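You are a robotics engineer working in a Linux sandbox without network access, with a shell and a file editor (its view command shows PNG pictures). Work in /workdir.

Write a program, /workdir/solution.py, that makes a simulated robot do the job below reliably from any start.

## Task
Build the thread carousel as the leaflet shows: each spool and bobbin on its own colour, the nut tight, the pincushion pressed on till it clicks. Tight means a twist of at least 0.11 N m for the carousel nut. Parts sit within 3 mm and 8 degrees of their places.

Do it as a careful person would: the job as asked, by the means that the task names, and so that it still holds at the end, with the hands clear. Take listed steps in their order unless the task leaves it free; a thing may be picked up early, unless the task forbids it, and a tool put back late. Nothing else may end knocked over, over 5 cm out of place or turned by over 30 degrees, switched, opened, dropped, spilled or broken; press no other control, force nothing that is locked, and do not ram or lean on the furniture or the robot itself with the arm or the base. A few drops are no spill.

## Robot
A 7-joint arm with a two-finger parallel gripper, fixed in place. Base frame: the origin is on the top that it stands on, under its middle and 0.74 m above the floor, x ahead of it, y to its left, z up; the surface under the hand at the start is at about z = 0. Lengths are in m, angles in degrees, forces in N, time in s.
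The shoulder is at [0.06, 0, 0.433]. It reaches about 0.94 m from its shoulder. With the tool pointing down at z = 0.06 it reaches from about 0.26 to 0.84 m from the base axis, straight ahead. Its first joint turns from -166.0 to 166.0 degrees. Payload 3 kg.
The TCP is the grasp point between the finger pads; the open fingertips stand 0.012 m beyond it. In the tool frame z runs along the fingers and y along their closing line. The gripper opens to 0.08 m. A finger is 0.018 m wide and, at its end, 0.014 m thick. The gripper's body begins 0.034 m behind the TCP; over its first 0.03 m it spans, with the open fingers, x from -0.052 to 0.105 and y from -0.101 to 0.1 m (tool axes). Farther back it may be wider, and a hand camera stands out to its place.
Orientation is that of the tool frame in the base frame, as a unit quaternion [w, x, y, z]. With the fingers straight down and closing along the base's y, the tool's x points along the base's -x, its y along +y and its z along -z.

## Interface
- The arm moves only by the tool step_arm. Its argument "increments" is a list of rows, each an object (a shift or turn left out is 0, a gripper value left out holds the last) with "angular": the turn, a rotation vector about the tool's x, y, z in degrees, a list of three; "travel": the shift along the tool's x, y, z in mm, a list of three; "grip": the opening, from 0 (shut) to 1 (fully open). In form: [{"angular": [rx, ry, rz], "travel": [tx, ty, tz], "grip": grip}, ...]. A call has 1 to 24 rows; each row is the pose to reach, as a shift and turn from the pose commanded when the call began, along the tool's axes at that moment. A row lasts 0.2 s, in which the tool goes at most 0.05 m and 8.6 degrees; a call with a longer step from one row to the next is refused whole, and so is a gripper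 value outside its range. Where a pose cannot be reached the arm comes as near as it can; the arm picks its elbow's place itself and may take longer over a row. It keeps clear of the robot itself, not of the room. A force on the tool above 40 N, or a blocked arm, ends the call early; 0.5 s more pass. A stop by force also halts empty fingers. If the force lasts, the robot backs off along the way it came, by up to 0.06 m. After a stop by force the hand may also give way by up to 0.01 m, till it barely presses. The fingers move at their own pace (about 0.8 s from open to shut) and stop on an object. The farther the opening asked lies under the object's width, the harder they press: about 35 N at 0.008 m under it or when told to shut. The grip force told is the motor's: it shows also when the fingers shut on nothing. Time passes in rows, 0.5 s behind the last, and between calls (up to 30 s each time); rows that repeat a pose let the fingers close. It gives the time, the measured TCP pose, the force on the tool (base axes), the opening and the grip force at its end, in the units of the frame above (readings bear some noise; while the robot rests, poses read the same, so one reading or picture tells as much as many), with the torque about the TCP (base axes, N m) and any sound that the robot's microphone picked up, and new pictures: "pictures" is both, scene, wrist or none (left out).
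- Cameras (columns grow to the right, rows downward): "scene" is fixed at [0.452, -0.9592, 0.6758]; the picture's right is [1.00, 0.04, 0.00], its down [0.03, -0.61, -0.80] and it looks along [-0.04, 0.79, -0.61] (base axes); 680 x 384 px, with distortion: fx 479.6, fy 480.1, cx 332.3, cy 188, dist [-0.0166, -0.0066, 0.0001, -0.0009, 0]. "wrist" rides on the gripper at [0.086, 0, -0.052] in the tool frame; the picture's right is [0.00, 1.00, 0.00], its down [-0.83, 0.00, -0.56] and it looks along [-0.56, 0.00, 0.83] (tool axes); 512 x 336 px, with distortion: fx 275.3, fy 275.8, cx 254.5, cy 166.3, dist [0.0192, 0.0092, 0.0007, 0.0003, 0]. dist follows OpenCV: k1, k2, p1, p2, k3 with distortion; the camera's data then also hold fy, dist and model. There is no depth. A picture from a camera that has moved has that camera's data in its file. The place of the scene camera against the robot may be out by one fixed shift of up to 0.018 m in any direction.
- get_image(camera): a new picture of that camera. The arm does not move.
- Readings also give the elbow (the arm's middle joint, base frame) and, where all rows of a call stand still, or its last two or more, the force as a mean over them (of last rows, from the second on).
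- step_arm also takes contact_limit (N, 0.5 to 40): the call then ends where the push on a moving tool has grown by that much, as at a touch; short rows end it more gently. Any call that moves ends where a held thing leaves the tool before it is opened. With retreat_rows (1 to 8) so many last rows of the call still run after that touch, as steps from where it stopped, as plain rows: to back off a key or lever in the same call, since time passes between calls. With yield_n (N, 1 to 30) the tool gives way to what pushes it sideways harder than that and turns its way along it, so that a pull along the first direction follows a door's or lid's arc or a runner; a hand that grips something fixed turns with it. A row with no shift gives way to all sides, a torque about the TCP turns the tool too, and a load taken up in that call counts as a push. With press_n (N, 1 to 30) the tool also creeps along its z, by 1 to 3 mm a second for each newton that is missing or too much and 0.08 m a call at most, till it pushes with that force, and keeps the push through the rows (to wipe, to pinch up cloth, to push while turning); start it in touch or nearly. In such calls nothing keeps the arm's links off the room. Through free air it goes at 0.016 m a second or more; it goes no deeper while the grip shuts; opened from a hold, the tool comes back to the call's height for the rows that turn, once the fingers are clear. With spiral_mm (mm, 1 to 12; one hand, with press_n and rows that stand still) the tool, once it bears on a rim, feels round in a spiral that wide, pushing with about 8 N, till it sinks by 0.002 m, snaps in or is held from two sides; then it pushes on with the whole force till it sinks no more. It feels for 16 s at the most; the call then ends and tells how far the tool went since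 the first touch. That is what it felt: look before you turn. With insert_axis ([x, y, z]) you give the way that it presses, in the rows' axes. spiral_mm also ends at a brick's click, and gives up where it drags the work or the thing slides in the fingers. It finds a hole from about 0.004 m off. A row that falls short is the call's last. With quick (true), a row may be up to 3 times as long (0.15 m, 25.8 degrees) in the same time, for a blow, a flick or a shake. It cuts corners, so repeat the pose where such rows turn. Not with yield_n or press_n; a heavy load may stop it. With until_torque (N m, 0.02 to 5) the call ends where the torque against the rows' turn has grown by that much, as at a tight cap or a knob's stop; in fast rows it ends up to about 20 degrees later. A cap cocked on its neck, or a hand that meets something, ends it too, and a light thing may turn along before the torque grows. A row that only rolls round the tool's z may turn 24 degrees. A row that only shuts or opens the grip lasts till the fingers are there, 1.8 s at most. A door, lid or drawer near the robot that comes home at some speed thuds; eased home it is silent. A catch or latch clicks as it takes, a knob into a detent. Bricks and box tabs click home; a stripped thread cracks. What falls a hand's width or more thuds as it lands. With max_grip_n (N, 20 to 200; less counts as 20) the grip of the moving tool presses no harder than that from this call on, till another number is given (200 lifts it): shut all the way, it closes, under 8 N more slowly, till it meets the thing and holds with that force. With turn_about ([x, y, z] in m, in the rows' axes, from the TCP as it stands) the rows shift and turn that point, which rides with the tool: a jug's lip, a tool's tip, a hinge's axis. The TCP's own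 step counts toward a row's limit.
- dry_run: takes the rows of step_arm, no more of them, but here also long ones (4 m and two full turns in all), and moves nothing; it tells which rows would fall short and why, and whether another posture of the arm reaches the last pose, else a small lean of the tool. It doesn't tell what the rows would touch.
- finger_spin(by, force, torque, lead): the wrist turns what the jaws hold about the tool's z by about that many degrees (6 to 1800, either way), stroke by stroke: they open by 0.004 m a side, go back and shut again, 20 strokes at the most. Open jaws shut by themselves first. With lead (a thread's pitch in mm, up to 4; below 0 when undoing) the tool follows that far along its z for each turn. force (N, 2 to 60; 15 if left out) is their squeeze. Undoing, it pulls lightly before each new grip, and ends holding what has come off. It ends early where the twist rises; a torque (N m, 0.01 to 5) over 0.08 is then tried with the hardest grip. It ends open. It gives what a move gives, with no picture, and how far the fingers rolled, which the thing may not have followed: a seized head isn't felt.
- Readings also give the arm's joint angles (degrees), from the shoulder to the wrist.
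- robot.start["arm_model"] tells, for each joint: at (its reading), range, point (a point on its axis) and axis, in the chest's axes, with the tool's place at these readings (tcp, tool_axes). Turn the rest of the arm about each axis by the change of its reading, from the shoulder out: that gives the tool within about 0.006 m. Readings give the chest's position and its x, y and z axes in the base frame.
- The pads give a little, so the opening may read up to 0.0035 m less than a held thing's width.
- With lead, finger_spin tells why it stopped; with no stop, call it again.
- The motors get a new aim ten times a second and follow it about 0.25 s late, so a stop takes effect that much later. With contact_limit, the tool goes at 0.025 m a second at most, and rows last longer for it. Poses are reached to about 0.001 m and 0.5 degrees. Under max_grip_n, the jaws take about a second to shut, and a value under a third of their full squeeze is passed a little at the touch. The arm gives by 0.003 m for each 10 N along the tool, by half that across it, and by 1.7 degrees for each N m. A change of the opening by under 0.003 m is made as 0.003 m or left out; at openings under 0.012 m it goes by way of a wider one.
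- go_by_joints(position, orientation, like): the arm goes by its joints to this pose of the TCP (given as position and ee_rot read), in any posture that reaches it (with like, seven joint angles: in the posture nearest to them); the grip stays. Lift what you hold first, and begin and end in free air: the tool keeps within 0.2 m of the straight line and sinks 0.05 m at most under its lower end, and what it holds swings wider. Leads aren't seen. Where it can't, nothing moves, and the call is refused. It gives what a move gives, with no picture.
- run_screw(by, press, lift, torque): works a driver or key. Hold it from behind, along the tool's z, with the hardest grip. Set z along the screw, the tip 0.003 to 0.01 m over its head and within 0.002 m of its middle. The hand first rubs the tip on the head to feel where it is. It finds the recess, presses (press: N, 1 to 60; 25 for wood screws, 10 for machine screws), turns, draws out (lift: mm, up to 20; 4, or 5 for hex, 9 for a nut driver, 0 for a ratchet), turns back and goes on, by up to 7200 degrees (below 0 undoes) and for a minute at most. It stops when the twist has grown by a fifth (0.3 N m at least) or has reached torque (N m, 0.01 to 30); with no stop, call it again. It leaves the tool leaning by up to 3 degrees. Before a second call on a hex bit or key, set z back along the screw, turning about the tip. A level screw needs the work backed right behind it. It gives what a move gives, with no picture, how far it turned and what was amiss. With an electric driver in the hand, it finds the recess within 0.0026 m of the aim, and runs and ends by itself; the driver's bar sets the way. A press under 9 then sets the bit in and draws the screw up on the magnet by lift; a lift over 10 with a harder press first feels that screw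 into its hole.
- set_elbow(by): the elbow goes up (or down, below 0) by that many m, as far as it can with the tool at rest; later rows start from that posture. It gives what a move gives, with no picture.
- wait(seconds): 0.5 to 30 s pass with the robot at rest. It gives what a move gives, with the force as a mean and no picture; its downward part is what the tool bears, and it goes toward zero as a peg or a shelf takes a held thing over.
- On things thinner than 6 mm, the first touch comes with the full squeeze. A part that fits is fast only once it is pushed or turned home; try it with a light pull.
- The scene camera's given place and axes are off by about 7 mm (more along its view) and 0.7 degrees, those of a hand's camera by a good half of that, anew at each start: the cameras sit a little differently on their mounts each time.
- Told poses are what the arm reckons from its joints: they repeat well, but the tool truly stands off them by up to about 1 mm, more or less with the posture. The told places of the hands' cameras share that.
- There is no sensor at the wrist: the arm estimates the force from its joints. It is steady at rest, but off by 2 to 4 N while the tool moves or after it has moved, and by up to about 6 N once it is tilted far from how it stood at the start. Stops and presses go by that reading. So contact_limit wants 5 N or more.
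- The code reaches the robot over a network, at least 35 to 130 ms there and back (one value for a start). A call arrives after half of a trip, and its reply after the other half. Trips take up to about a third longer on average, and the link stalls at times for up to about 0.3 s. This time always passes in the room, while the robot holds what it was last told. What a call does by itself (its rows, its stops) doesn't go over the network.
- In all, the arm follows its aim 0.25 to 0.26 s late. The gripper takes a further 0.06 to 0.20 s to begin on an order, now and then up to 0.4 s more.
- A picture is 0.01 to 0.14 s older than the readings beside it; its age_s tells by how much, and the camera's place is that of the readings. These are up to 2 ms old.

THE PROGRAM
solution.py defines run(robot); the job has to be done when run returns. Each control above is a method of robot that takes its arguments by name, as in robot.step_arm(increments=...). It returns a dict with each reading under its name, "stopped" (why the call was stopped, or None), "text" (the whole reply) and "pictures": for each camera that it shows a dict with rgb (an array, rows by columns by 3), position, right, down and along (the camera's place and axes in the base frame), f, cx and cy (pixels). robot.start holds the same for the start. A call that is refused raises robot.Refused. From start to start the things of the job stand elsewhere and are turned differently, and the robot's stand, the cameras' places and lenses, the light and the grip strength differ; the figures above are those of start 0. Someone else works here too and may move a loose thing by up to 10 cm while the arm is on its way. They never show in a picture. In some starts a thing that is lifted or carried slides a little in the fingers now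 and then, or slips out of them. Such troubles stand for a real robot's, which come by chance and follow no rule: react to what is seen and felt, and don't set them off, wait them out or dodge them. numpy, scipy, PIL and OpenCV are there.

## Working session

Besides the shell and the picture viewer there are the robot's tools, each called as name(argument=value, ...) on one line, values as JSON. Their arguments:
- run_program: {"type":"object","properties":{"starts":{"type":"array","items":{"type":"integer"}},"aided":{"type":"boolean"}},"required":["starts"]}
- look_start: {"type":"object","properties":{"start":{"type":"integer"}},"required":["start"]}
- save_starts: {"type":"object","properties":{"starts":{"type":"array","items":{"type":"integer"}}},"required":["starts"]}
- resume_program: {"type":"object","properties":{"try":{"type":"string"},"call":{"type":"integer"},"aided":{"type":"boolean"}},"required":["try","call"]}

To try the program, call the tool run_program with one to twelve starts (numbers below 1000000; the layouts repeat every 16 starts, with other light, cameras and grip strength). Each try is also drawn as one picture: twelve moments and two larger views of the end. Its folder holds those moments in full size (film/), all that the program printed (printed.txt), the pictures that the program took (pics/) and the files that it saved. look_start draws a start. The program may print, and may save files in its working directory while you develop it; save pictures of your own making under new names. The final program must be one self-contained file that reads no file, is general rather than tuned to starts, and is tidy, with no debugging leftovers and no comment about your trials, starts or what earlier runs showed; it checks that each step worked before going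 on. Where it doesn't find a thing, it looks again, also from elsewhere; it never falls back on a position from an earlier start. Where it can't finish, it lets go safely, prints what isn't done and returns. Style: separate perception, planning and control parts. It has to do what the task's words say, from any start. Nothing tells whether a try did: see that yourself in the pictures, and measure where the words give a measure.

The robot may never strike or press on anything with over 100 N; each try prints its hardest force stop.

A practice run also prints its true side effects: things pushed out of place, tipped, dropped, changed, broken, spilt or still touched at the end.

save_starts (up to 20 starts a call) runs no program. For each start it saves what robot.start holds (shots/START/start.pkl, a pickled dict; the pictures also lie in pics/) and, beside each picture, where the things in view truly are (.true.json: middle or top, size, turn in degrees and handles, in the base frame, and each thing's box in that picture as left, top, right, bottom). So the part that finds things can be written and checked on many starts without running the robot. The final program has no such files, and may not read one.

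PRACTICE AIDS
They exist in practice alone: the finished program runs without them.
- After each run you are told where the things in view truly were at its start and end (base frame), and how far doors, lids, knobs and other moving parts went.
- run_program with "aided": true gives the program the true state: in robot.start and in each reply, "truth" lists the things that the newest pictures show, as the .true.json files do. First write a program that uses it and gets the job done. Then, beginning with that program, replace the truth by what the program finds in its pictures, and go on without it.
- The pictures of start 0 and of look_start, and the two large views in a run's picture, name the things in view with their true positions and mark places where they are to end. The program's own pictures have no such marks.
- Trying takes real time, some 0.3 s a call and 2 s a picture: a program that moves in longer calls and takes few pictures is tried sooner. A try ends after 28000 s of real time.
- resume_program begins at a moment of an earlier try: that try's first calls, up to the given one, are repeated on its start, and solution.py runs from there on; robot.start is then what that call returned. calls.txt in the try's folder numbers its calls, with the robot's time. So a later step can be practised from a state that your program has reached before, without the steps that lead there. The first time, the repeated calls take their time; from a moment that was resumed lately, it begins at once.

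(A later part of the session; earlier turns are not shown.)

```bash
cd /workdir && cat src/35_find.py src/40_kin.py
```

```text
# =============================================================================
# Perception: finding parts by their colours
# =============================================================================

# Hue and its half width in degrees, then the ranges of saturation and of brightness.
PAINTS = {
    "red": (0, 8, 0.30, 1, 0, 2), "orange": (21, 5, 0.33, 1, 0, 2), "yellow": (51, 8, 0.29, 1, 0, 2),
    "green": (128, 20, 0.16, 1, 0, 2), "blue": (-133, 12, 0.18, 1, 0, 2),
    "purple": (-80, 20, 0.13, 1, 0, 2), "wood": (44, 17, 0.07, 0.22, 0.3, 2),
    "brass": (44, 8, 0.16, 0.31, 0.2, 2), "teal": (182, 18, 0.055, 0.15, 0, 0.6),
    "brown": (19, 9, 0.11, 0.33, 0, 0.6), "white": (30, 60, 0, 0.055, 0.45, 2),
}
LEADING_PAINT = {"foot": "teal", "ring": "brass", "tier": "wood", "dish": "white", "nut": "brown",
                 "pincushion": "red"}


def leading_paint(name):
    return LEADING_PAINT.get(name.split()[-1], name.split()[0])


def hues(view):
    """Hue, saturation and brightness of each pixel, with the camera's tint taken out."""
    if "hues" not in view.cache:
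        r, g, b = np.moveaxis(view.smooth / view.camera.white, 2, 0)
        u, v = r - (g + b) / 2, 0.866 * (g - b)
        view.cache["hues"] = (np.degrees(np.arctan2(v, u)), np.hypot(u, v) / (r + g + b + 0.06),
                              np.maximum(np.maximum(r, g), b))
    return view.cache["hues"]


def busyness(view):
    """0 on plain surfaces and straight edges, 1 where edges run several ways, as on a small part."""
    if "busy" not in view.cache:
        light = np.log(view.smooth.mean(2) + 0.15)
        dx, dy = (cv2.Sobel(light, cv2.CV_32F, *order, scale=1 / 8) for order in ((1, 0), (0, 1)))
        blur = 0.005 * view.f[0] / max(view.pose.p[2], 0.1)
        a, b, c = (cv2.GaussianBlur(m, (0, 0), blur) for m in (dx * dx, dx * dy, dy * dy))
        weaker = np.sqrt(np.maximum((a + c) / 2 - np.hypot((a - c) / 2, b), 0))
        view.cache["busy"] = np.clip((weaker - 0.005) / 0.008, 0, 1)
    return view.cache["busy"]


def likeness(view, paint):
    """1 where a pixel has this paint, -1 where it has not, 0 where it is too dark to tell."""
    if paint not in PAINTS:
        return np.zeros(view.open.shape, np.float32)
    if paint not in view.cache:
        hue, saturation, value = hues(view)
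        middle, half, weak, strong, dark, bright = PAINTS[paint]
        off_hue = (np.abs(wrap(hue - middle)) - half) / (0.4 * half + 2)
        if paint == "white":
            off_hue = np.minimum(off_hue, (saturation - 0.015) / 0.01)
        off = np.max([off_hue, (weak - saturation) / (0.4 * weak + 0.01), (saturation - strong) / 0.06,
                      (dark - value) / 0.15, (value - bright) / 0.15], axis=0)
        share = np.clip(1 - off, 0, 1)
        if paint == "white":
            share *= busyness(view)
        if paint in ("brass", "wood"):
            glare = np.clip((view.smooth[..., :2].min(2) - 0.9) / 0.05, 0, 1) * busyness(view)
            share = np.maximum(share, 0.8 * glare)
        view.cache[paint] = ((2 * share - 1) * np.clip((value - 0.05) / 0.1, 0, 1)).astype(np.float32)
    return view.cache[paint]


def unexplained(view, world, *without):
    """1 for the pixels that show neither the leaflet, the robot nor a part already placed."""
    mask = view.open.copy()
    view.fill(mask, world.leaflet.world(corners(LEAFLET)), 0)
    for box in ROBOT_BODY:
        view.fill(mask, corners(box), 0)
    for shape, pose in world.others(*without):
        for body in shape.bodies:
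            view.fill(mask, pose.world(body.points), 0)
    return cv2.erode(mask, np.ones((3, 3), np.uint8)).astype(np.float32)


def paint_scores(shape, p, R, views, masks):
    """For many poses, the area whose colours agree less the area that does not, and the area seen."""
    skin = shape.skin
    points = p[:, None] + skin.points @ R.transpose(0, 2, 1)
    agreeing, seen = np.zeros((2, len(p)))
    for view, mask in zip(views, masks):
        toward = np.einsum("hi,hij->hj", unit(view.pose.p - p), R)
        areas = np.maximum(toward @ skin.areas.T, 0) * min(1.0, 0.35 / norm(view.pose.p - p[0]))
        at = np.clip(np.rint(view.project(points)).astype(int), 0, view.size - 1)
        at = at[..., 1] * view.size[0] + at[..., 0]
        areas *= mask.ravel()[at]
        for paint in set(skin.materials) & set(PAINTS):
            own = skin.materials == paint
            agreeing += (areas[:, own] * likeness(view, paint).ravel()[at[:, own]]).sum(1)
            seen += areas[:, own].sum(1)
    return agreeing / shape.reach ** 2, seen / shape.reach ** 2


def edge_score(shape, pose, views, others):
    """The share of the model's outline that lies on edges in the pictures."""
    found = total = 0.0
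    for view in views:
        edge = outline(shape, pose, view, in_front(view, shape, pose, others))
        if len(edge.points) >= 8:
            offsets, strengths = find_edges(view, edge, 1.5)
            found += edge.weights @ (np.exp(-(offsets / 1.2) ** 2) * np.minimum(strengths / 0.04, 1))
            total += edge.weights.sum()
    return found / (total + 10)


def attitudes(shape):
    """The ways in which a part may lie, and how unusual each is."""
    if shape.pegs:
        return np.array([turn(UP, a) for a in range(0, 360, 15)]), np.zeros(24)
    tilts = [(0, 1, 0.0), (18, 6, 0.06), (38, 10, 0.08), (64, 12, 0.12), (90, 24, 0.03)]
    if shape.radius > 0.04:
        tilts = tilts[:1]
    elif not shape.reversible:
        tilts += [(134, 12, 0.03), (180, 1, 0.1)]
    found = [(turn(level(a), tilt), oddness) for tilt, count, oddness in tilts
             for a in np.arange(count) * 360 / count if not (shape.reversible and tilt == 90 and a >= 180)]
    return np.array([R for R, _ in found]), np.array([oddness for _, oddness in found])


def resting_height(world, shape, p, R):
    """How high the middle of the part lies when it touches the ground, for many poses."""
    rim = shape.points[::4] @ R.transpose(0, 2, 1)
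    return (world.ground(p[:, None] + rim) - rim[..., 2]).max(1)


def settled(world, shape, pose):
    """The pose squarely standing or lying on the ground that is near this one, if any is."""
    tilt = angle_between(pose.axis, UP)
    if 25 < tilt < 70 or 110 < tilt < 160:
        return None
    axis = unit(pose.axis * [1, 1, 0]) if 70 <= tilt <= 110 else UP * np.sign(pose.axis[2])
    R = swing(pose.axis, axis) @ pose.R
    rise = -(shape.points @ R[2]).min()
    grounds = world.ground(pose.p + circle((0, 0), 0.003, 0.0, 6))
    return Pose(np.array([*pose.p[:2], rise + grounds[np.abs(grounds + rise - pose.p[2]).argmin()]]), R)


def leaning(world, shape, pose):
    """The pose of a standing part that has tipped off an edge of the mat or the rack, if it would."""
    R = np.array([turn(axis, angle) for axis in world.mat.R.T[:2] for angle in range(-42, 43, 2)])
    R = R @ swing(pose.axis, UP) @ pose.R
    heights = resting_height(world, shape, np.tile(pose.p, (len(R), 1)), R)
    best = heights.argmin()
    return Pose(np.array([*pose.p[:2], heights[best]]), R[best]) if R[best, 2, 2] < 0.9999 else None


@dataclass
class Sighting:
    """A pose with the shares of its colours and edges that agree, and how much of it was seen."""
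    pose: Pose
    paint: float = 0.0
    edges: float = 0.0
    seen: float = 0.0
    square: bool = False

    @property
    def merit(self):
        return (self.paint + 3 * self.edges + 0.2 * self.square) * self.seen / (self.seen + 0.3)

    @property
    def sure(self):
        return self.paint > 0.0 and self.paint + 2 * self.edges > 1.3 and self.seen > 0.4


def best_of(sightings):
    return max(sightings, key=lambda sighting: sighting.merit, default=None)


class Finder:
    """Looks for one part in some views, among the other parts of the world."""

    def __init__(self, world, name, views):
        self.world, self.name, self.shape = world, name, SHAPES[name]
        self.views, self.others = views, world.screens(name)
        self.masks = [unexplained(view, world, name) for view in views]

    def best_views(self, pose, count=5):
        """The views that show most of the part from nearest, with their masks."""
        points = pose.world(self.shape.skin.points[::5])
        worth = [(view.shows(view.project(points)) & (view.pose.local(points)[:, 2] > 0.03)).mean() ** 2
                 / norm(view.pose.p - pose.p) for view in self.views]
        chosen = [k for k in np.argsort(worth)[::-1][:count] if worth[k] > 0.1]
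        return [self.views[k] for k in chosen], [self.masks[k] for k in chosen]

    def judge(self, pose, square=False):
        views, masks = self.best_views(pose)
        agreeing, seen = paint_scores(self.shape, pose.p[None], pose.R[None], views, masks)
        return Sighting(pose, agreeing[0] / (seen[0] + 1e-6),
                        edge_score(self.shape, pose, views, self.others), seen[0], square)

    def fitted(self, pose, slack, frame=np.eye(3), rough=3 * MM):
        """Fits the edges, which may at first be off by about rough."""
        views, _ = self.best_views(pose)
        if not views:
            return pose
        first = max(2.0, rough * views[0].f[0] / norm(views[0].pose.p - pose.p))
        spreads = np.geomspace(first, 1.2, 6 + int(first / 3))
        return fit(self.shape, pose, views, self.others, spreads, slack, frame=frame)

    def refine(self, guess):
        """Fits the part freely and as squarely at rest, and takes what suits the pictures better."""
        free = self.fitted(guess, (5, 5, 5, 20, 20, 20))
        found = [self.judge(free)]
        for pose in (settled(self.world, self.shape, guess), settled(self.world, self.shape, free)):
            if pose and not any(norm(pose.p - s.pose.p) < 1.5 * MM and s.square for s in found):
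                pose = self.fitted(pose, (5, 5, 0.15, 0.02, 0.02, 20))
                rest = resting_height(self.world, self.shape, pose.p[None], pose.R[None])[0]
                found.append(self.judge(pose, square=abs(rest - pose.p[2]) < 2 * MM))
        tipped = free.axis[2] > 0.7 and leaning(self.world, self.shape, free)
        if tipped:
            found.append(self.judge(self.fitted(tipped, (5, 5, 2, 5, 5, 20))))
        best = best_of(found)
        if self.shape.reversible and best.pose.axis[2] < 0:
            best.pose = best.pose @ Pose(np.zeros(3), turn([1, 0, 0], 180))
        return best

    def places(self, middle, half_sizes, count):
        """Points of a rectangle round the pose middle where the part's leading paint gathers."""
        cell, height = 0.004, min(self.shape.height / 2, 0.008) + MAT[5]
        x, y = np.meshgrid(*(np.arange(-half, half, cell) for half in half_sizes))
        grid = middle.world(np.dstack([x, y, 0 * x]))
        grid[..., 2] = height
        blur = 0.45 * self.shape.radius / cell
        votes, seen = np.zeros((2, *x.shape), np.float32)
        for view, mask in zip(self.views, self.masks):
            paint = np.maximum(likeness(view, leading_paint(self.name)), 0)
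            votes += on_plane(view, paint * mask, grid)
            seen += on_plane(view, mask, grid)
        votes = cv2.GaussianBlur(votes, (0, 0), blur) / (cv2.GaussianBlur(seen, (0, 0), blur) + 0.5)
        peaks = (votes >= cv2.dilate(votes, np.ones((5, 5)))) & (votes > max(0.03, 0.3 * votes.max()))
        return grid[peaks][np.argsort(-votes[peaks])[:count]]

    def guesses(self, place, count):
        """The poses near a place whose colours agree best, in unlike attitudes."""
        views, masks = self.best_views(Pose(place), 4)
        axes, oddness = attitudes(self.shape)
        p = np.tile(place, (len(axes), 1))
        ring = np.vstack([np.zeros(3), circle((0, 0), 1.0, 0.0, 7)])
        R = np.repeat(axes, len(ring), axis=0)
        for step in np.geomspace(0.004 + 0.4 * self.shape.radius, 0.0015, 5 + int(self.shape.radius / 0.02)):
            tried = (p[:, None] + step * ring).reshape(-1, 3)
            tried[:, 2] = resting_height(self.world, self.shape, tried, R)
            scores = paint_scores(self.shape, tried, R, views, masks)[0].reshape(len(axes), -1)
            p = tried.reshape(len(axes), -1, 3)[np.arange(len(axes)), scores.argmax(1)]
        scores = scores.max(1) - oddness * np.abs(scores).max()
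        chosen = []
        for k in np.argsort(-scores):
            if scores[k] > 0 and all(angle_between(axes[k, :, 2], pose.axis) > 24 for pose in chosen):
                chosen.append(Pose(p[k], axes[k]))
        return chosen[:count]

    def improve(self, sighting):
        """Where the edges agree poorly, starts afresh from other attitudes on the same spot."""
        if sighting is None or sighting.edges > 0.72 or sighting.paint < -0.2:
            return sighting
        pose = sighting.pose
        if self.shape.radius > 0.04:
            sole = Pose(self.shape.height / 2 * UP)
            stand = (pose @ sole.inverse()).p
            starts = [Pose(stand, R @ swing(pose.axis, UP) @ pose.R) @ sole for R in [np.eye(3)] + [
                turn(level(a), tilt) for tilt in (3, 6.5) for a in range(0, 360, 45)]]
        else:
            R = attitudes(self.shape)[0]
            heights = resting_height(self.world, self.shape, np.tile(pose.p, (len(R), 1)), R)
            starts = [Pose(np.array([*pose.p[:2], (z + pose.p[2]) / 2]), axes) for z, axes in zip(heights, R)]
        views, _ = self.best_views(pose, 3)
        spread = max(2.0, 2 * MM * views[0].f[0] / norm(views[0].pose.p - pose.p)) if views else 0
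        tried = [fit(self.shape, start, views, self.others, (spread, spread, 2)) for start in starts if views]
        tried.sort(key=lambda p: -edge_score(self.shape, p, views, self.others))
        return best_of([sighting] + [self.refine(start) for start in tried[:3]])

    def search(self, middle, half_sizes):
        """The best sighting within a rectangle round the pose middle, or None."""
        guesses = [self.guesses(place, 3) for place in self.places(middle, half_sizes, 4)]
        firsts = [(self.refine(poses[0]), poses[1:]) for poses in guesses if poses]
        least = 0.7 * max((first.merit for first, _ in firsts), default=0)
        return self.improve(best_of([first for first, _ in firsts] + [
            self.refine(pose) for first, rest in firsts if first.merit >= least for pose in rest]))

# =============================================================================
# Planning: the arm's joints
# =============================================================================

def cross(a, b):
    return a[..., [1, 2, 0]] * b[..., [2, 0, 1]] - a[..., [2, 0, 1]] * b[..., [1, 2, 0]]


class Kinematics:
    """Forward and inverse kinematics of many postures at once, angles in radians."""

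    STIFFNESS = np.array([0.3, 0.05, 1.0, 0.05, 0.4, 0.1, 0.03])
    LIMIT_MARGIN = np.radians([8, 5, 8, 4, 8, 5, 8])

    def __init__(self, start):
        model = start["arm_model"]
        chest = Pose(np.array(start["chest position"]), np.array(start["chest axes"]).T)
        self.zero = np.radians(model["at"])
        self.low, self.high = np.radians(model["range"]).T + np.outer([1, -1], self.LIMIT_MARGIN)
        self.points = chest.world(model["point"])
        self.axes = unit(model["axis"]) @ chest.R.T
        self.tool = chest @ Pose(np.array(model["tcp"]), np.array(model["tool_axes"]).T)
        self.spin = np.array([np.cross(np.eye(3), axis) for axis in self.axes])

    def forward(self, q):
        """Joint points, joint axes, tool positions and tool axes for each row of q."""
        q = np.atleast_2d(q) - self.zero
        sin, cos = np.sin(q)[..., None, None], np.cos(q)[..., None, None]
        turns = np.eye(3) + sin * self.spin + (1 - cos) * (self.spin @ self.spin)
        R, t = np.tile(np.eye(3), (len(q), 1, 1)), np.zeros((len(q), 3))
        points, axes = np.empty((2, len(q), 7, 3))
        for j in range(7):
            points[:, j], axes[:, j] = R @ self.points[j] + t, R @ self.axes[j]
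            R = R @ turns[:, j]
            t = points[:, j] - R @ self.points[j]
        return points, axes, R @ self.tool.p + t, R @ self.tool.R

    def converge(self, q, p, R, liked=None, steps=30):
        """Moves postures q to the tool poses; with liked, the spare freedom leans to that posture."""
        q = np.array(q)
        give = 1 / self.STIFFNESS if liked is not None else np.ones(7)
        for step in range(steps + 1):
            points, axes, at, frame = self.forward(q)
            miss = np.hstack([p - at, 0.3 * Rotation.from_matrix(
                R @ frame.transpose(0, 2, 1)).as_rotvec()])
            size = np.linalg.norm(miss, axis=1)
            if step == steps or (liked is None and size.max() < 2e-4):
                break
            J = np.concatenate([cross(axes, at[:, None] - points), 0.3 * axes], 2).transpose(0, 2, 1)
            drift = np.zeros_like(q)
            if liked is not None and step < steps - 6:
                tight = np.maximum(self.low + 0.3 - q, 0) - np.maximum(q - self.high + 0.3, 0)
                drift = 0.3 * (liked - q) + 1.0 * tight * give
                drift /= np.maximum(1, np.abs(drift).max(1, keepdims=True) / 0.3)
            free = (J * (give * np.where((q <= self.low) | (q >= self.high), 0.02, 1))[:, None])
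            damping = (1e-4 + 0.1 * size ** 2)[:, None, None] * np.eye(6)
            pull = np.linalg.solve(free @ J.transpose(0, 2, 1) + damping,
                                   miss[..., None] - J @ drift[..., None])
            change = drift + (free.transpose(0, 2, 1) @ pull)[..., 0]
            change /= np.maximum(1, np.abs(change).max(1, keepdims=True) / 0.5)
            q = np.clip(q + change, self.low, self.high)
        return q, size < 1e-3

    def solve(self, poses):
        """An elbow-up posture for each pose and its cost, which is infinite where none exists."""
        p, R = np.array([t.p for t in poses]), np.array([t.R for t in poses])
        wrist = p - 0.2 * R[:, :, 2] - self.points[0]
        bearing = np.arctan2(wrist[:, 1], wrist[:, 0])
        roll = bearing - np.arctan2(-R[:, 0, 1], R[:, 1, 1])
        middle = (self.low[6] + self.high[6]) / 2
        liked = np.tile(np.radians([0.0, 30, 0, 115, 0, 35, 0]), (len(poses), 1))
        liked[:, 0] = bearing
        liked[:, 6] = (roll - middle + np.pi) % (2 * np.pi) - np.pi + middle
        q, reached = self.converge(liked, p, R, liked)
        tight = np.maximum(self.low + 0.25 - q, 0) + np.maximum(q - self.high + 0.25, 0)
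        stretched = np.maximum(np.radians(45) - q[:, 3], 0)
        cost = (0.5 * (q - liked) ** 2 @ self.STIFFNESS + 16 * (tight ** 2).sum(1)
                + 5 * stretched ** 2)
        return q, np.where(reached, cost, np.inf)

    def follow(self, q, poses):
        """The postures along a path of tool poses, or None where the arm cannot follow it."""
        postures = []
        for pose in poses:
            found, reached = self.converge(q[None], pose.p[None], pose.R[None], steps=12)
            if not reached[0]:
                return None
            q = found[0]
            postures.append(q)
        return np.array(postures)

    def links(self, q):
        """Balls (x, y, z, radius) that cover the forearm and the wrist in each posture."""
        points, axes, at, frame = self.forward(q)
        elbow, wrist, side = points[:, 3], points[:, 4], axes[:, 5]
        balls = [(elbow + share * (wrist - elbow), 0.08) for share in (0, 0.25, 0.5, 0.75)]
        balls += [(wrist + offset * side, 0.062) for offset in (-0.06, 0, 0.06)]
        balls += [(at - back * frame[:, :, 2], 0.052) for back in (0.14, 0.18, 0.22, 0.26)]
        return np.stack([np.column_stack([c, np.full(len(c), r)]) for c, r in balls], 1)
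```

```bash
cd /workdir && cat src/45_world.py
```

```text
# =============================================================================
# Planning: room for the hand
# =============================================================================

class World:
    """What is believed to stand where: the mat, the leaflet and the pose of each part."""

    def __init__(self):
        self.mat = None
        self.leaflet = None
        self.parts = {}
        self.built = []

    def ground(self, points):
        x, y, _ = np.moveaxis(self.mat.local(points), -1, 0)
        return np.max([box[5] * ((box[0] <= x) & (x <= box[1]) & (box[2] <= y) & (y <= box[3]))
                       for box in (RACK, MAT)], axis=0)

    def seat(self, name):
        """Where the part belongs on the carousel, and how far the post or peg rises above that."""
        carrier, half = CARRIERS[name], SHAPES[name].height / 2
        shape, pose = SHAPES[carrier], self.parts[carrier]
        if carrier != "foot":
            return pose @ Pose(shape.pegs[name.split()[0]] + half * UP), shape.peg_length
        rise = SHAPES["nut"].height - KNOB_TOP if name == "pincushion" else shape.height - STACK[name]
        return pose @ Pose((STACK[name] + half - shape.height / 2) * UP), rise

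    def put(self, name, pose):
        """Records a part's pose; whatever is built onto it goes along."""
        if name in self.built:
            change = pose @ self.parts[name].inverse()
            for rider in self.riders(name):
                self.parts[rider] = change @ self.parts[rider]
        self.parts[name] = pose

    def riders(self, name):
        return [n for n in self.built if n != name and name in (CARRIERS[n], "foot")]

    def loose(self):
        return [name for name in self.parts if name not in self.built]

    def without(self, *names):
        world = copy(self)
        world.parts = {n: pose for n, pose in self.parts.items() if n not in names}
        world.built = [n for n in self.built if n not in names]
        return world

    def ahead(self, name):
        """The world as it will be when this part's turn has come."""
        world = self.without()
        for earlier in ORDER[1:ORDER.index(name)]:
            if earlier not in world.built:
                world.parts[earlier] = world.seat(earlier)[0]
                world.built.append(earlier)
        return world

    def others(self, *names):
        return [(SHAPES[n], pose) for n, pose in self.parts.items() if n not in names]

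    def screens(self, *names):
        """Everything that may hide the named parts."""
        return self.others(*names) + [(MAT, self.mat), (RACK, self.mat), (LEAFLET, self.leaflet)]

    def floor(self):
        solids = Solids()
        solids.add_box(Pose(np.zeros(3)), np.array([-3, 3, -3, 3, -1, 0]), 0)
        solids.add_box(self.mat, MAT, 0)
        return solids

    def things(self, *without):
        solids = Solids()
        for box in [RACK, *RACK_PINS]:
            solids.add_box(self.mat, box, 0)
        solids.add_box(self.mat, WALL, 20 * MM)
        solids.add_box(self.leaflet, LEAFLET, 6 * MM)
        for box in ROBOT_BODY:
            solids.add_box(Pose(np.zeros(3)), box, 2 * MM, robot=True)
        for shape, pose in self.others(*without):
            solids.add_part(shape, pose, 0.5 * MM)
        return solids

    def obstacles(self, *without):
        solids = self.things(*without)
        solids.rows += self.floor().rows
        return solids


class Solids:
    """Boxes and drums, each with the berth that it is to be given."""

    def __init__(self):
        self.rows = []
        self.table = None

    def add_box(self, pose, box, berth, robot=False):
        low, high = box[::2], box[1::2]
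        self.rows.append((pose.world((low + high) / 2), pose.R, (high - low) / 2, False, berth, robot))

    def add_part(self, shape, pose, berth):
        for x, y, radius, low, high in shape.outer:
            half = np.array([radius, 1.0, (high - low) / 2])
            self.rows.append((pose.world([x, y, (low + high) / 2]), pose.R, half, True, berth, False))

    def distance(self, points, index):
        """From points (n, k, 3) to the solids index (n): the gaps (n, k) beyond the berth."""
        if self.table is None:
            self.table = [np.array(column) for column in zip(*self.rows)]
        centre, R, half, is_drum, berth, _ = (column[index] for column in self.table)
        q = np.abs((points - centre[:, None]) @ R)
        q[is_drum, :, 0] = np.hypot(q[is_drum, :, 0], q[is_drum, :, 1])
        q -= half[:, None]
        outside = np.maximum(q, 0)
        return (np.sqrt(np.einsum("nki,nki->nk", outside, outside))
                + np.minimum(q.max(2), 0) - berth[:, None])

    def point_gaps(self, points):
        index = np.arange(len(self.rows))
        return self.distance(np.tile(points, (len(index), 1, 1)), index).min(0)

    def link_gap(self, balls):
        """The least gap for each posture, given as balls (postures, k, 4)."""
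        index = np.array([i for i, row in enumerate(self.rows) if not row[5]])
        flat = balls.reshape(-1, 4)
        gaps = self.distance(np.tile(flat[:, :3], (len(index), 1, 1)), index) - flat[:, 3]
        return gaps.min(0).reshape(balls.shape[:2]).min(1)

    def gap(self, cells, poses, enough=0.012):
        """The least gap between a moving body and the solids, for each of its poses."""
        p, R = np.array([t.p for t in poses]), np.array([t.R for t in poses])
        index = np.arange(len(self.rows))
        near = self.distance(np.tile(p, (len(index), 1, 1)), index) < cells.reach + enough
        solid, pose = np.nonzero(near)
        centres = p[:, None] + cells.centres @ R.transpose(0, 2, 1)
        rough = self.distance(centres[pose], solid) - cells.radii - cells.berths
        pair, cell = np.nonzero(rough < enough)
        least = np.full(len(poses), enough)
        np.minimum.at(least, pose[pair], rough[pair, cell] + 2 * cells.radii[cell])
        worth = rough[pair, cell] < least[pose[pair]]
        worth &= least[pose[pair]] > -0.004
        solid, pose, cell = solid[pair[worth]], pose[pair[worth]], cell[worth]
        if len(cell):
            points = p[pose][:, None] + cells.points[cell] @ R[pose].transpose(0, 2, 1)
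            np.minimum.at(least, pose, self.distance(points, solid).min(1) - cells.berths[cell])
        return least


class Cells:
    """A moving body as small bunches of points, each bunch with a berth of its own."""

    LATTICE = np.array([[x, y, z] for x in range(4) for y in range(4) for z in range(4)
                        if {x, y, z} & {0, 3}]) / 3

    def __init__(self, bunches):
        self.points = np.array([points for points, _ in bunches])
        self.berths = np.array([berth for _, berth in bunches])
        self.centres = self.points.mean(1)
        self.radii = np.linalg.norm(self.points - self.centres[:, None], axis=2).max(1)
        self.reach = (np.linalg.norm(self.centres, axis=1) + self.radii + self.berths).max()

    @classmethod
    def of_box(cls, box, size, berth, pose=Pose(np.zeros(3))):
        span = box[1::2] - box[::2]
        count = np.ceil(span / size).astype(int)
        return [(pose.world(box[::2] + (np.array(cell) + cls.LATTICE) * span / count), berth)
                for cell in np.ndindex(*count)]

    @classmethod
    def of_part(cls, shape, pose, berth):
        points = []
        for x, y, radius, low, high in shape.outer:
            rings = [(radius, z) for z in np.linspace(low, high, int((high - low) / 0.006) + 2)]
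            rings += [(r, z) for r in np.arange(0.003, radius, 0.006) for z in (low, high)]
            points += [circle((x, y), r, z, int(r / 0.0008) + 6) for r, z in rings]
        bunches, pending = [], [pose.world(np.vstack(points))]
        while pending:
            group = pending.pop()
            if len(group) <= len(cls.LATTICE):
                bunches.append((np.resize(group, cls.LATTICE.shape), berth))
            else:
                pending += np.array_split(group[group[:, np.ptp(group, axis=0).argmax()].argsort()], 2)
        return bunches


HAND_BUNCHES = (Cells.of_box(CAMERA_CASE, 0.02, 3 * MM, CAMERA)
                + [bunch for k, box in enumerate(HAND)
                   for bunch in Cells.of_box(box, 0.021 if k < 3 else 0.028, 3 * MM)])


def hand_cells(opening, held=None):
    """The hand with its fingers this far apart, and the held part as (shape, pose in the tool)."""
    bunches = [bunch for box in finger_boxes(opening) for bunch in Cells.of_box(box, 0.0145, 1 * MM)]
    return Cells(HAND_BUNCHES + bunches + (Cells.of_part(*held, 0.0) if held else []))


def line(start, end, step=0.008, degrees=6.0):
    """Poses along the straight way from start to end, without the start."""
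    spin = np.degrees(norm(rotation_vector(start.R.T @ end.R)))
    count = max(1, int(np.ceil(max(norm(end.p - start.p) / step, spin / degrees))))
    return [start.toward(end, (k + 1) / count) for k in range(count)]


class Router:
    """Finds ways through free air, as postures that the joints pass through in straight lines."""

    BERTH = 0.015

    def __init__(self, kinematics, world):
        self.kinematics, self.world = kinematics, world

    def tool_poses(self, postures):
        _, _, at, frames = self.kinematics.forward(postures)
        return [Pose(p, R) for p, R in zip(at, frames)]

    def gaps(self, postures, cells, solids):
        return np.minimum(solids.gap(cells, self.tool_poses(postures), self.BERTH),
                          solids.link_gap(self.kinematics.links(postures)))

    def is_clear(self, a, b, cells, solids):
        """Near its ends a way may be as tight as the ends themselves."""
        count = int(np.abs(b - a) @ [0.7, 0.7, 0.4, 0.5, 0.25, 0.25, 0.12] / 0.025) + 3
        gaps = self.gaps(np.linspace(a, b, count), cells, solids)
        k = np.arange(count)
        asked = np.minimum(gaps[0] + 0.003 * k, gaps[-1] + 0.003 * k[::-1]) - 0.001
        return bool((gaps >= np.minimum(asked, self.BERTH - 1e-6)).all())

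    def raised(self, posture):
        """Postures above this one, with the hand drawn toward the middle of its reach."""
        pose = self.tool_poses(posture)[0]
        bearing, radius = level(heading(pose.p)), norm(pose.p[:2])
        found = []
        for lift, pull in ((0.05, 0), (0.11, 0), (0.18, 0), (0.06, 0.3), (0.14, 0.5), (0.24, 0.7)):
            goal = pose.moved(lift * UP + pull * (0.5 - radius) * bearing)
            path = self.kinematics.follow(posture, line(pose, goal, 0.06))
            if path is not None:
                found.append(path[-1])
        return found

    def route(self, start, goal, cells, solids):
        """The postures to pass after start, the last being goal; None if no way is found."""
        if self.is_clear(start, goal, cells, solids):
            return [goal]
        nodes = [start, goal, *self.raised(start), *self.raised(goal)]
        for share in (0.0, 0.5, 1.0):
            between = start + share * (goal - start)
            nodes.append(np.array([between[0], -0.1, 0, 2.2, 0, 0.9, between[6]]))
        nodes = [q for q, gap in zip(nodes, self.gaps(np.array(nodes), cells, solids))
                 if gap > self.BERTH - 1e-6 or q is start or q is goal]
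        length = np.array([[0.3 + norm((a - b) * [1, 1, 1, 1, 0.5, 0.5, 0.2]) for a in nodes]
                           for b in nodes])
        tested = set()
        while True:
            cost, before = dijkstra(np.where(np.isinf(length), 0, length), indices=0,
                                    return_predecessors=True)
            if np.isinf(cost[1]):
                return None
            order = [1]
            while order[0] != 0:
                order.insert(0, before[order[0]])
            for i, j in zip(order[:-1], order[1:]):
                if (i, j) not in tested and not self.is_clear(nodes[i], nodes[j], cells, solids):
                    length[i, j] = length[j, i] = np.inf
                    break
                tested.add((i, j))
            else:
                return [nodes[i] for i in order[1:]]

    def hops(self, start, goal):
        """Splits a move till the tool stays near the straight line in each piece."""
        at = np.array([t.p for t in self.tool_poses(np.linspace(start, goal, 7))])
        if np.linalg.norm(at - np.linspace(at[0], at[-1], 7), axis=1).max() < 0.045:
            return [goal]
        middle = (start + goal) / 2
        return self.hops(start, middle) + self.hops(middle, goal)
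```

```bash
cd /workdir && cat src/50_grasp.py
```

```text
# =============================================================================
# Planning: grasps, seats and places to set things down
# =============================================================================

@dataclass
class Grip:
    """How a kind of part is held, in mm and degrees."""
    width: float        # between the pads
    inset: float        # from the pads' edges to the point of the axis that they pinch
    heights: tuple      # of that point above the underside, the best first
    pitches: tuple      # of the hand when the part is upright
    rights_itself: float  # the tilt from which it falls back onto its underside


GENTLE_PITCHES = (0, -10, 10, -20, 20, -28, 28, 36, 45)
ALL_PITCHES = GENTLE_PITCHES + (-36, -45, -55, 55, 63, 70, 80, 90)
GRIPS = {
    "foot": Grip(9.8, 9, (127,), (0, -10, 10, -20, 20, 30, 40), 3),
    "ring": Grip(29.8, 3, (5, 6.2), ALL_PITCHES, 45),
    "large tier": Grip(25, 7, (51, 55), GENTLE_PITCHES, 6),
    "small tier": Grip(25, 7, (28, 31), GENTLE_PITCHES, 10),
    "spool": Grip(28, 7, (22, 30, 36), ALL_PITCHES, 12),
    "bobbin": Grip(20.6, 4, (7, 9), ALL_PITCHES, 38),
    "dish": Grip(56, 4, (7, 9), ALL_PITCHES, 40),
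    "nut": Grip(30, 6, (13, 16), ALL_PITCHES + (105, 120), 20),
    "pincushion": Grip(50, 9, (24.5,), ALL_PITCHES, 15),
}


def grip_of(name):
    return GRIPS.get(name) or GRIPS[name.split()[-1]]


@dataclass
class Hold:
    """A part between the fingers, with its pose in the tool frame."""
    name: str
    pose: Pose
    width: float
    cost: float = 0.0

    @property
    def shape(self):
        return SHAPES[self.name]

    @property
    def by_ends(self):
        return abs(self.pose.axis[1]) > 0.7

    @property
    def pitch(self):
        return float(np.degrees(np.arctan2(self.pose.axis[0], -self.pose.axis[2])))


def holds(name):
    grip, shape = grip_of(name), SHAPES[name]
    found = []
    for pitch in grip.pitches:
        R = tool_axes(0, pitch).T
        pinch = np.array([(grip.inset - 9) * np.clip(pitch / 25, -1, 1), 0, 12 - grip.inset]) * MM
        for rank, height in enumerate(grip.heights):
            pose = Pose(pinch + (shape.height / 2 - height * MM) * R[:, 2], R)
            found.append(Hold(name, pose, grip.width * MM, 0.3 * rank + abs(pitch) / 45))
    if shape.reversible or name == "nut":
        found.append(Hold(name, Pose(np.array([0, 0, 6 * MM]), turn([1, 0, 0], 90)), shape.height, 3.0))
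    return sorted(found, key=lambda hold: hold.cost)


@dataclass
class Station:
    """A short straight errand: the tool goes from entry to pose, opens or shuts, and comes back."""
    pose: Pose
    entry: Pose
    posture: np.ndarray
    opening: float
    cost: float


def turns_about(pose, step):
    """The pose turned about its axis in steps, the first with its y level."""
    y = unit(np.cross(pose.axis, UP)) if abs(pose.axis[2]) < 0.9999 else pose.R[:, 1]
    y = unit(y - (y @ pose.axis) * pose.axis)
    R = np.column_stack([np.cross(y, pose.axis), y, pose.axis])
    return [Pose(pose.p, R @ turn(UP, angle)) for angle in np.arange(0, 360, step)]


class Planner:
    """Chooses how to take a part and how to put it on its seat or on a free spot."""

    ROOMY = 0.008
    HOVER = 0.012
    BLOCKS = np.vstack([corners(box) for box in HAND] + [CAMERA.world(corners(CAMERA_CASE))])

    def __init__(self, kinematics):
        self.kinematics = kinematics
        self.refused = []

    def stations(self, world, name, errands, openings, count=1):
        """Rates errands (pose, way back, cost) by the arm's ease and the room round the hand."""
        errands = [e for e in errands if e[0].world(self.BLOCKS)[:, 2].min() > 0.002 and not any(
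            norm(e[0].p - t.p) < 0.01 and norm(e[0].R - t.R) < 0.35 for t in self.refused)]
        if not errands:
            return []
        entries = [pose.moved(back) for pose, back, _ in errands]
        postures, costs = self.kinematics.solve(entries + [pose for pose, _, _ in errands])
        costs = costs.reshape(2, -1).max(0) + [cost for _, _, cost in errands]
        floor, things, found = world.floor(), world.things(name), []
        for rank, opening in enumerate(openings):
            cells = hand_cells(opening)
            live = np.nonzero(costs < 12)[0]
            room = np.full(len(errands), self.ROOMY)
            for solids, share in ((floor, 0), (things, 0), (things, 1), (things, 0.35), (things, 0.7)):
                if len(live):
                    poses = [errands[k][0].moved(share * errands[k][1]) for k in live]
                    gaps = solids.gap(cells, poses, 0.001 if solids is floor else self.ROOMY)
                    room[live] = room[live] if solids is floor else np.minimum(room[live], gaps)
                    live = live[gaps > 0]
            found += [Station(errands[k][0], entries[k], postures[k], opening,
                              costs[k] + 0.6 * rank + 2 * (1 - room[k] / self.ROOMY) ** 2) for k in live]
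            if found and min(station.cost for station in found) < costs.min() + 0.6 * (rank + 1):
                break
        solids, good = world.obstacles(name), []
        for station in sorted(found, key=lambda station: station.cost)[:8 + count]:
            path = self.kinematics.follow(station.posture, line(station.entry, station.pose, 0.03))
            if path is not None and solids.link_gap(self.kinematics.links(path)).min() > 0:
                good.append(station)
                if len(good) == count:
                    break
        return good

    def picks(self, world, hold, count=1):
        """The best ways of taking the part with this hold."""
        pose, shape = world.parts[hold.name], hold.shape
        faces = [pose] + [pose @ Pose(np.zeros(3), turn([1, 0, 0], 180))] * shape.reversible
        tools = [turned @ hold.pose.inverse() for face in faces for turned in turns_about(face, 10)]
        errands = []
        for tool in (tool for tool in tools if tool.axis[2] < -0.2):
            across = tool.R[:, 1]
            rise = unit(UP - across[2] * across)
            lift = 0.025 + max(0.012, (pose.world(shape.points) - tool.p).dot(rise).max() + 0.006)
            errands.append((tool, lift * rise, 4 * across[2] ** 2))
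            if 25 < angle_between(rise, -tool.axis) < 60:
                errands.append((tool, -0.06 * tool.axis, 1 + 4 * across[2] ** 2))
        widest = hold.width if shape.radius > 0.03 or hold.by_ends else 2 * shape.radius
        openings = [min(widest + 2 * side, FULL_OPENING) for side in (0.0065, 0.0035)]
        return self.stations(world, hold.name, errands, openings, count)

    def seatings(self, world, hold, count=1):
        """The best ways of bringing the held part down its post or peg, as far as the hand can go."""
        if hold.by_ends:
            return []
        seat, rise = world.seat(hold.name)
        opening = max(hold.width, min(2 * hold.shape.radius, hold.width + 0.002)) + 0.007
        tools = [turned @ hold.pose.inverse() for turned in turns_about(seat, 10)]
        drops = np.arange(0, max(rise - 0.005, 0.001), 0.002)
        carrier = Solids()
        carrier.add_part(SHAPES[CARRIERS[hold.name]], world.parts[CARRIERS[hold.name]], 0.5 * MM)
        least = 0.0
        if CARRIERS[hold.name] == "foot":
            gaps = carrier.gap(hand_cells(opening), [tools[0].moved(d * seat.axis) for d in drops], 0.002)
            if gaps[-1] < 0.001:
                return []
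            least = drops[np.nonzero(np.append(0, gaps) < 0.001)[0][-1]]
        for drop in (least, least + 0.003, least + 0.006):
            if drop > drops[-1] + 1e-6:
                break
            errands = [(tool.moved(drop * seat.axis), (rise + self.HOVER - drop) * seat.axis,
                        200 * (drop - least)) for tool in tools]
            found = self.stations(world, hold.name, errands, [opening], count)
            if found:
                return found
        return []

    def transfer(self, world, name):
        """The cheapest (cost, hold, pick) that brings the part straight to its seat, or None."""
        best = None
        for hold in holds(name):
            if best and hold.cost >= best[0] - 0.3:
                break
            if name in ("nut", "pincushion") and abs(hold.pitch) > (11 if name == "nut" else 30):
                continue
            for pick in self.picks(world, hold):
                for seating in self.seatings(world, hold):
                    cost = hold.cost + pick.cost + seating.cost
                    if not best or cost < best[0]:
                        best = (cost, hold, pick)
        return best

    def landings(self, hold):
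        """The hand's pitches for setting the part down, as (cost, pitch, height of the TCP)."""
        grip = grip_of(hold.name)
        hand = np.vstack([corners(box) for box in finger_boxes(hold.width + 0.008)])
        found = []
        for pitch in [hold.pitch, *range(-28, 76, 4)]:
            up = tool_axes(0, pitch)[2]
            touch = -(hold.pose.world(hold.shape.points) @ up).min()
            height = max(touch, 1.2 * MM - (hand @ up).min(), 3.5 * MM - (self.BLOCKS @ up).min())
            tilt = angle_between(hold.pose.axis, up)
            tilt = min(tilt, 180 - tilt) if hold.shape.reversible else tilt
            if tilt <= grip.rights_itself:
                cost = 1.5 * tilt / grip.rights_itself
            elif hold.name == "nut" and tilt < 60:
                cost = 3 + tilt / 30
            elif abs(tilt - 90) < 12 and hold.shape.radius < 0.02:
                cost = 6 + abs(tilt - 90) / 12 + abs(pitch) / 30
            else:
                continue
            if height - touch < 0.006:
                found.append((cost + 300 * (height - touch) + max(pitch - 45, 0) / 60, pitch, height))
        return sorted(found)

    def spots(self, world, name):
        """Free level places on the mat, clear of the carousel to be, the best first."""
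        shape = SHAPES[name]
        edge = shape.radius + (0.004 if shape.radius > 0.03 else 0.015)
        x, y = np.meshgrid(*(np.arange(MAT[k] + edge, MAT[k + 1] - edge, 0.01) for k in (0, 2)))
        points = world.mat.world(np.column_stack([x.ravel(), y.ravel(), np.full(x.size, MAT[5])]))
        things = world.things(name)
        room = np.min([things.point_gaps(points + z * UP) for z in (0.005, 0.03)], axis=0) - shape.radius
        costs = (np.maximum(0.05 - room, 0) / 0.025) ** 2 + ((np.hypot(*points.T[:2]) - 0.54) / 0.15) ** 2
        if name == "foot":
            costs = (costs / 3 + np.linalg.norm(points - world.parts[name].p, axis=1) / 0.1
                     + (np.maximum(y.ravel() - 0.0, 0) / 0.03) ** 2)
        else:
            apart = np.linalg.norm((points - world.parts["foot"].p)[:, :2], axis=1)
            costs += (np.maximum(0.19 - apart, 0) / 0.03) ** 2 + (np.maximum(y.ravel() - 0.05, 0) / 0.06) ** 2
        chosen = []
        for k in np.argsort(costs):
            if room[k] > 0.006 and all(norm(points[k] - other) > 0.035 for other, _ in chosen):
                chosen.append((points[k], costs[k]))
                if len(chosen) == 10:
                    break
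        return chosen

    def set_downs(self, world, hold):
        """Ways of setting the held part down where it can be taken again, the best first."""
        found = []
        for spot, spot_cost in self.spots(world, hold.name):
            if found and spot_cost > min(station.cost for station in found):
                break
            errands = []
            for cost, pitch, height in self.landings(hold)[:3]:
                for R in (tool_axes(yaw, pitch) for yaw in range(0, 360, 15)):
                    tool = Pose(spot + height * UP - R @ hold.pose.p * [1, 1, 0], R)
                    errands.append((tool, (0.025 + min(hold.shape.height, 0.03)) * UP, cost + spot_cost))
            for station in self.stations(world, hold.name, errands, [hold.width + 0.01]):
                later = world.ahead(hold.name)
                later.parts[hold.name] = Pose(spot + hold.shape.height / 2 * UP)
                station.cost += 0 if self.can_take(later, hold.name) else 8
                found.append(station)
        return sorted(found, key=lambda station: station.cost)

    def removal(self, world, name):
        """The cheapest (cost, hold, pick) that lets the part be set down elsewhere, or None."""
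        rated = [(hold.cost / 2 + landings[0][0], k, hold) for k, hold in enumerate(holds(name))
                 for landings in [self.landings(hold)] if landings]
        best = None
        for least, _, hold in sorted(rated):
            if best and least >= best[0] - 0.3:
                break
            for pick in self.picks(world, hold):
                if not best or least + pick.cost < best[0]:
                    best = (least + pick.cost, hold, pick)
        return best

    def can_take(self, world, name, limit=3.5):
        return any(pick.cost + hold.cost / 2 < limit for hold in holds(name)
                   for pick in self.picks(world, hold))

    def blocker(self, world, name):
        """A loose neighbour that has to make way before the part can be taken, or None."""
        near = sorted((norm(world.parts[n].p - world.parts[name].p) - SHAPES[n].radius, n)
                      for n in world.loose() if n != name)
        names = [n for distance, n in near if distance < 0.13]
        for count in range(1, len(names) + 1):
            if self.removal(world.without(*names[:count]), name):
                return names[count - 1]
        return None
```

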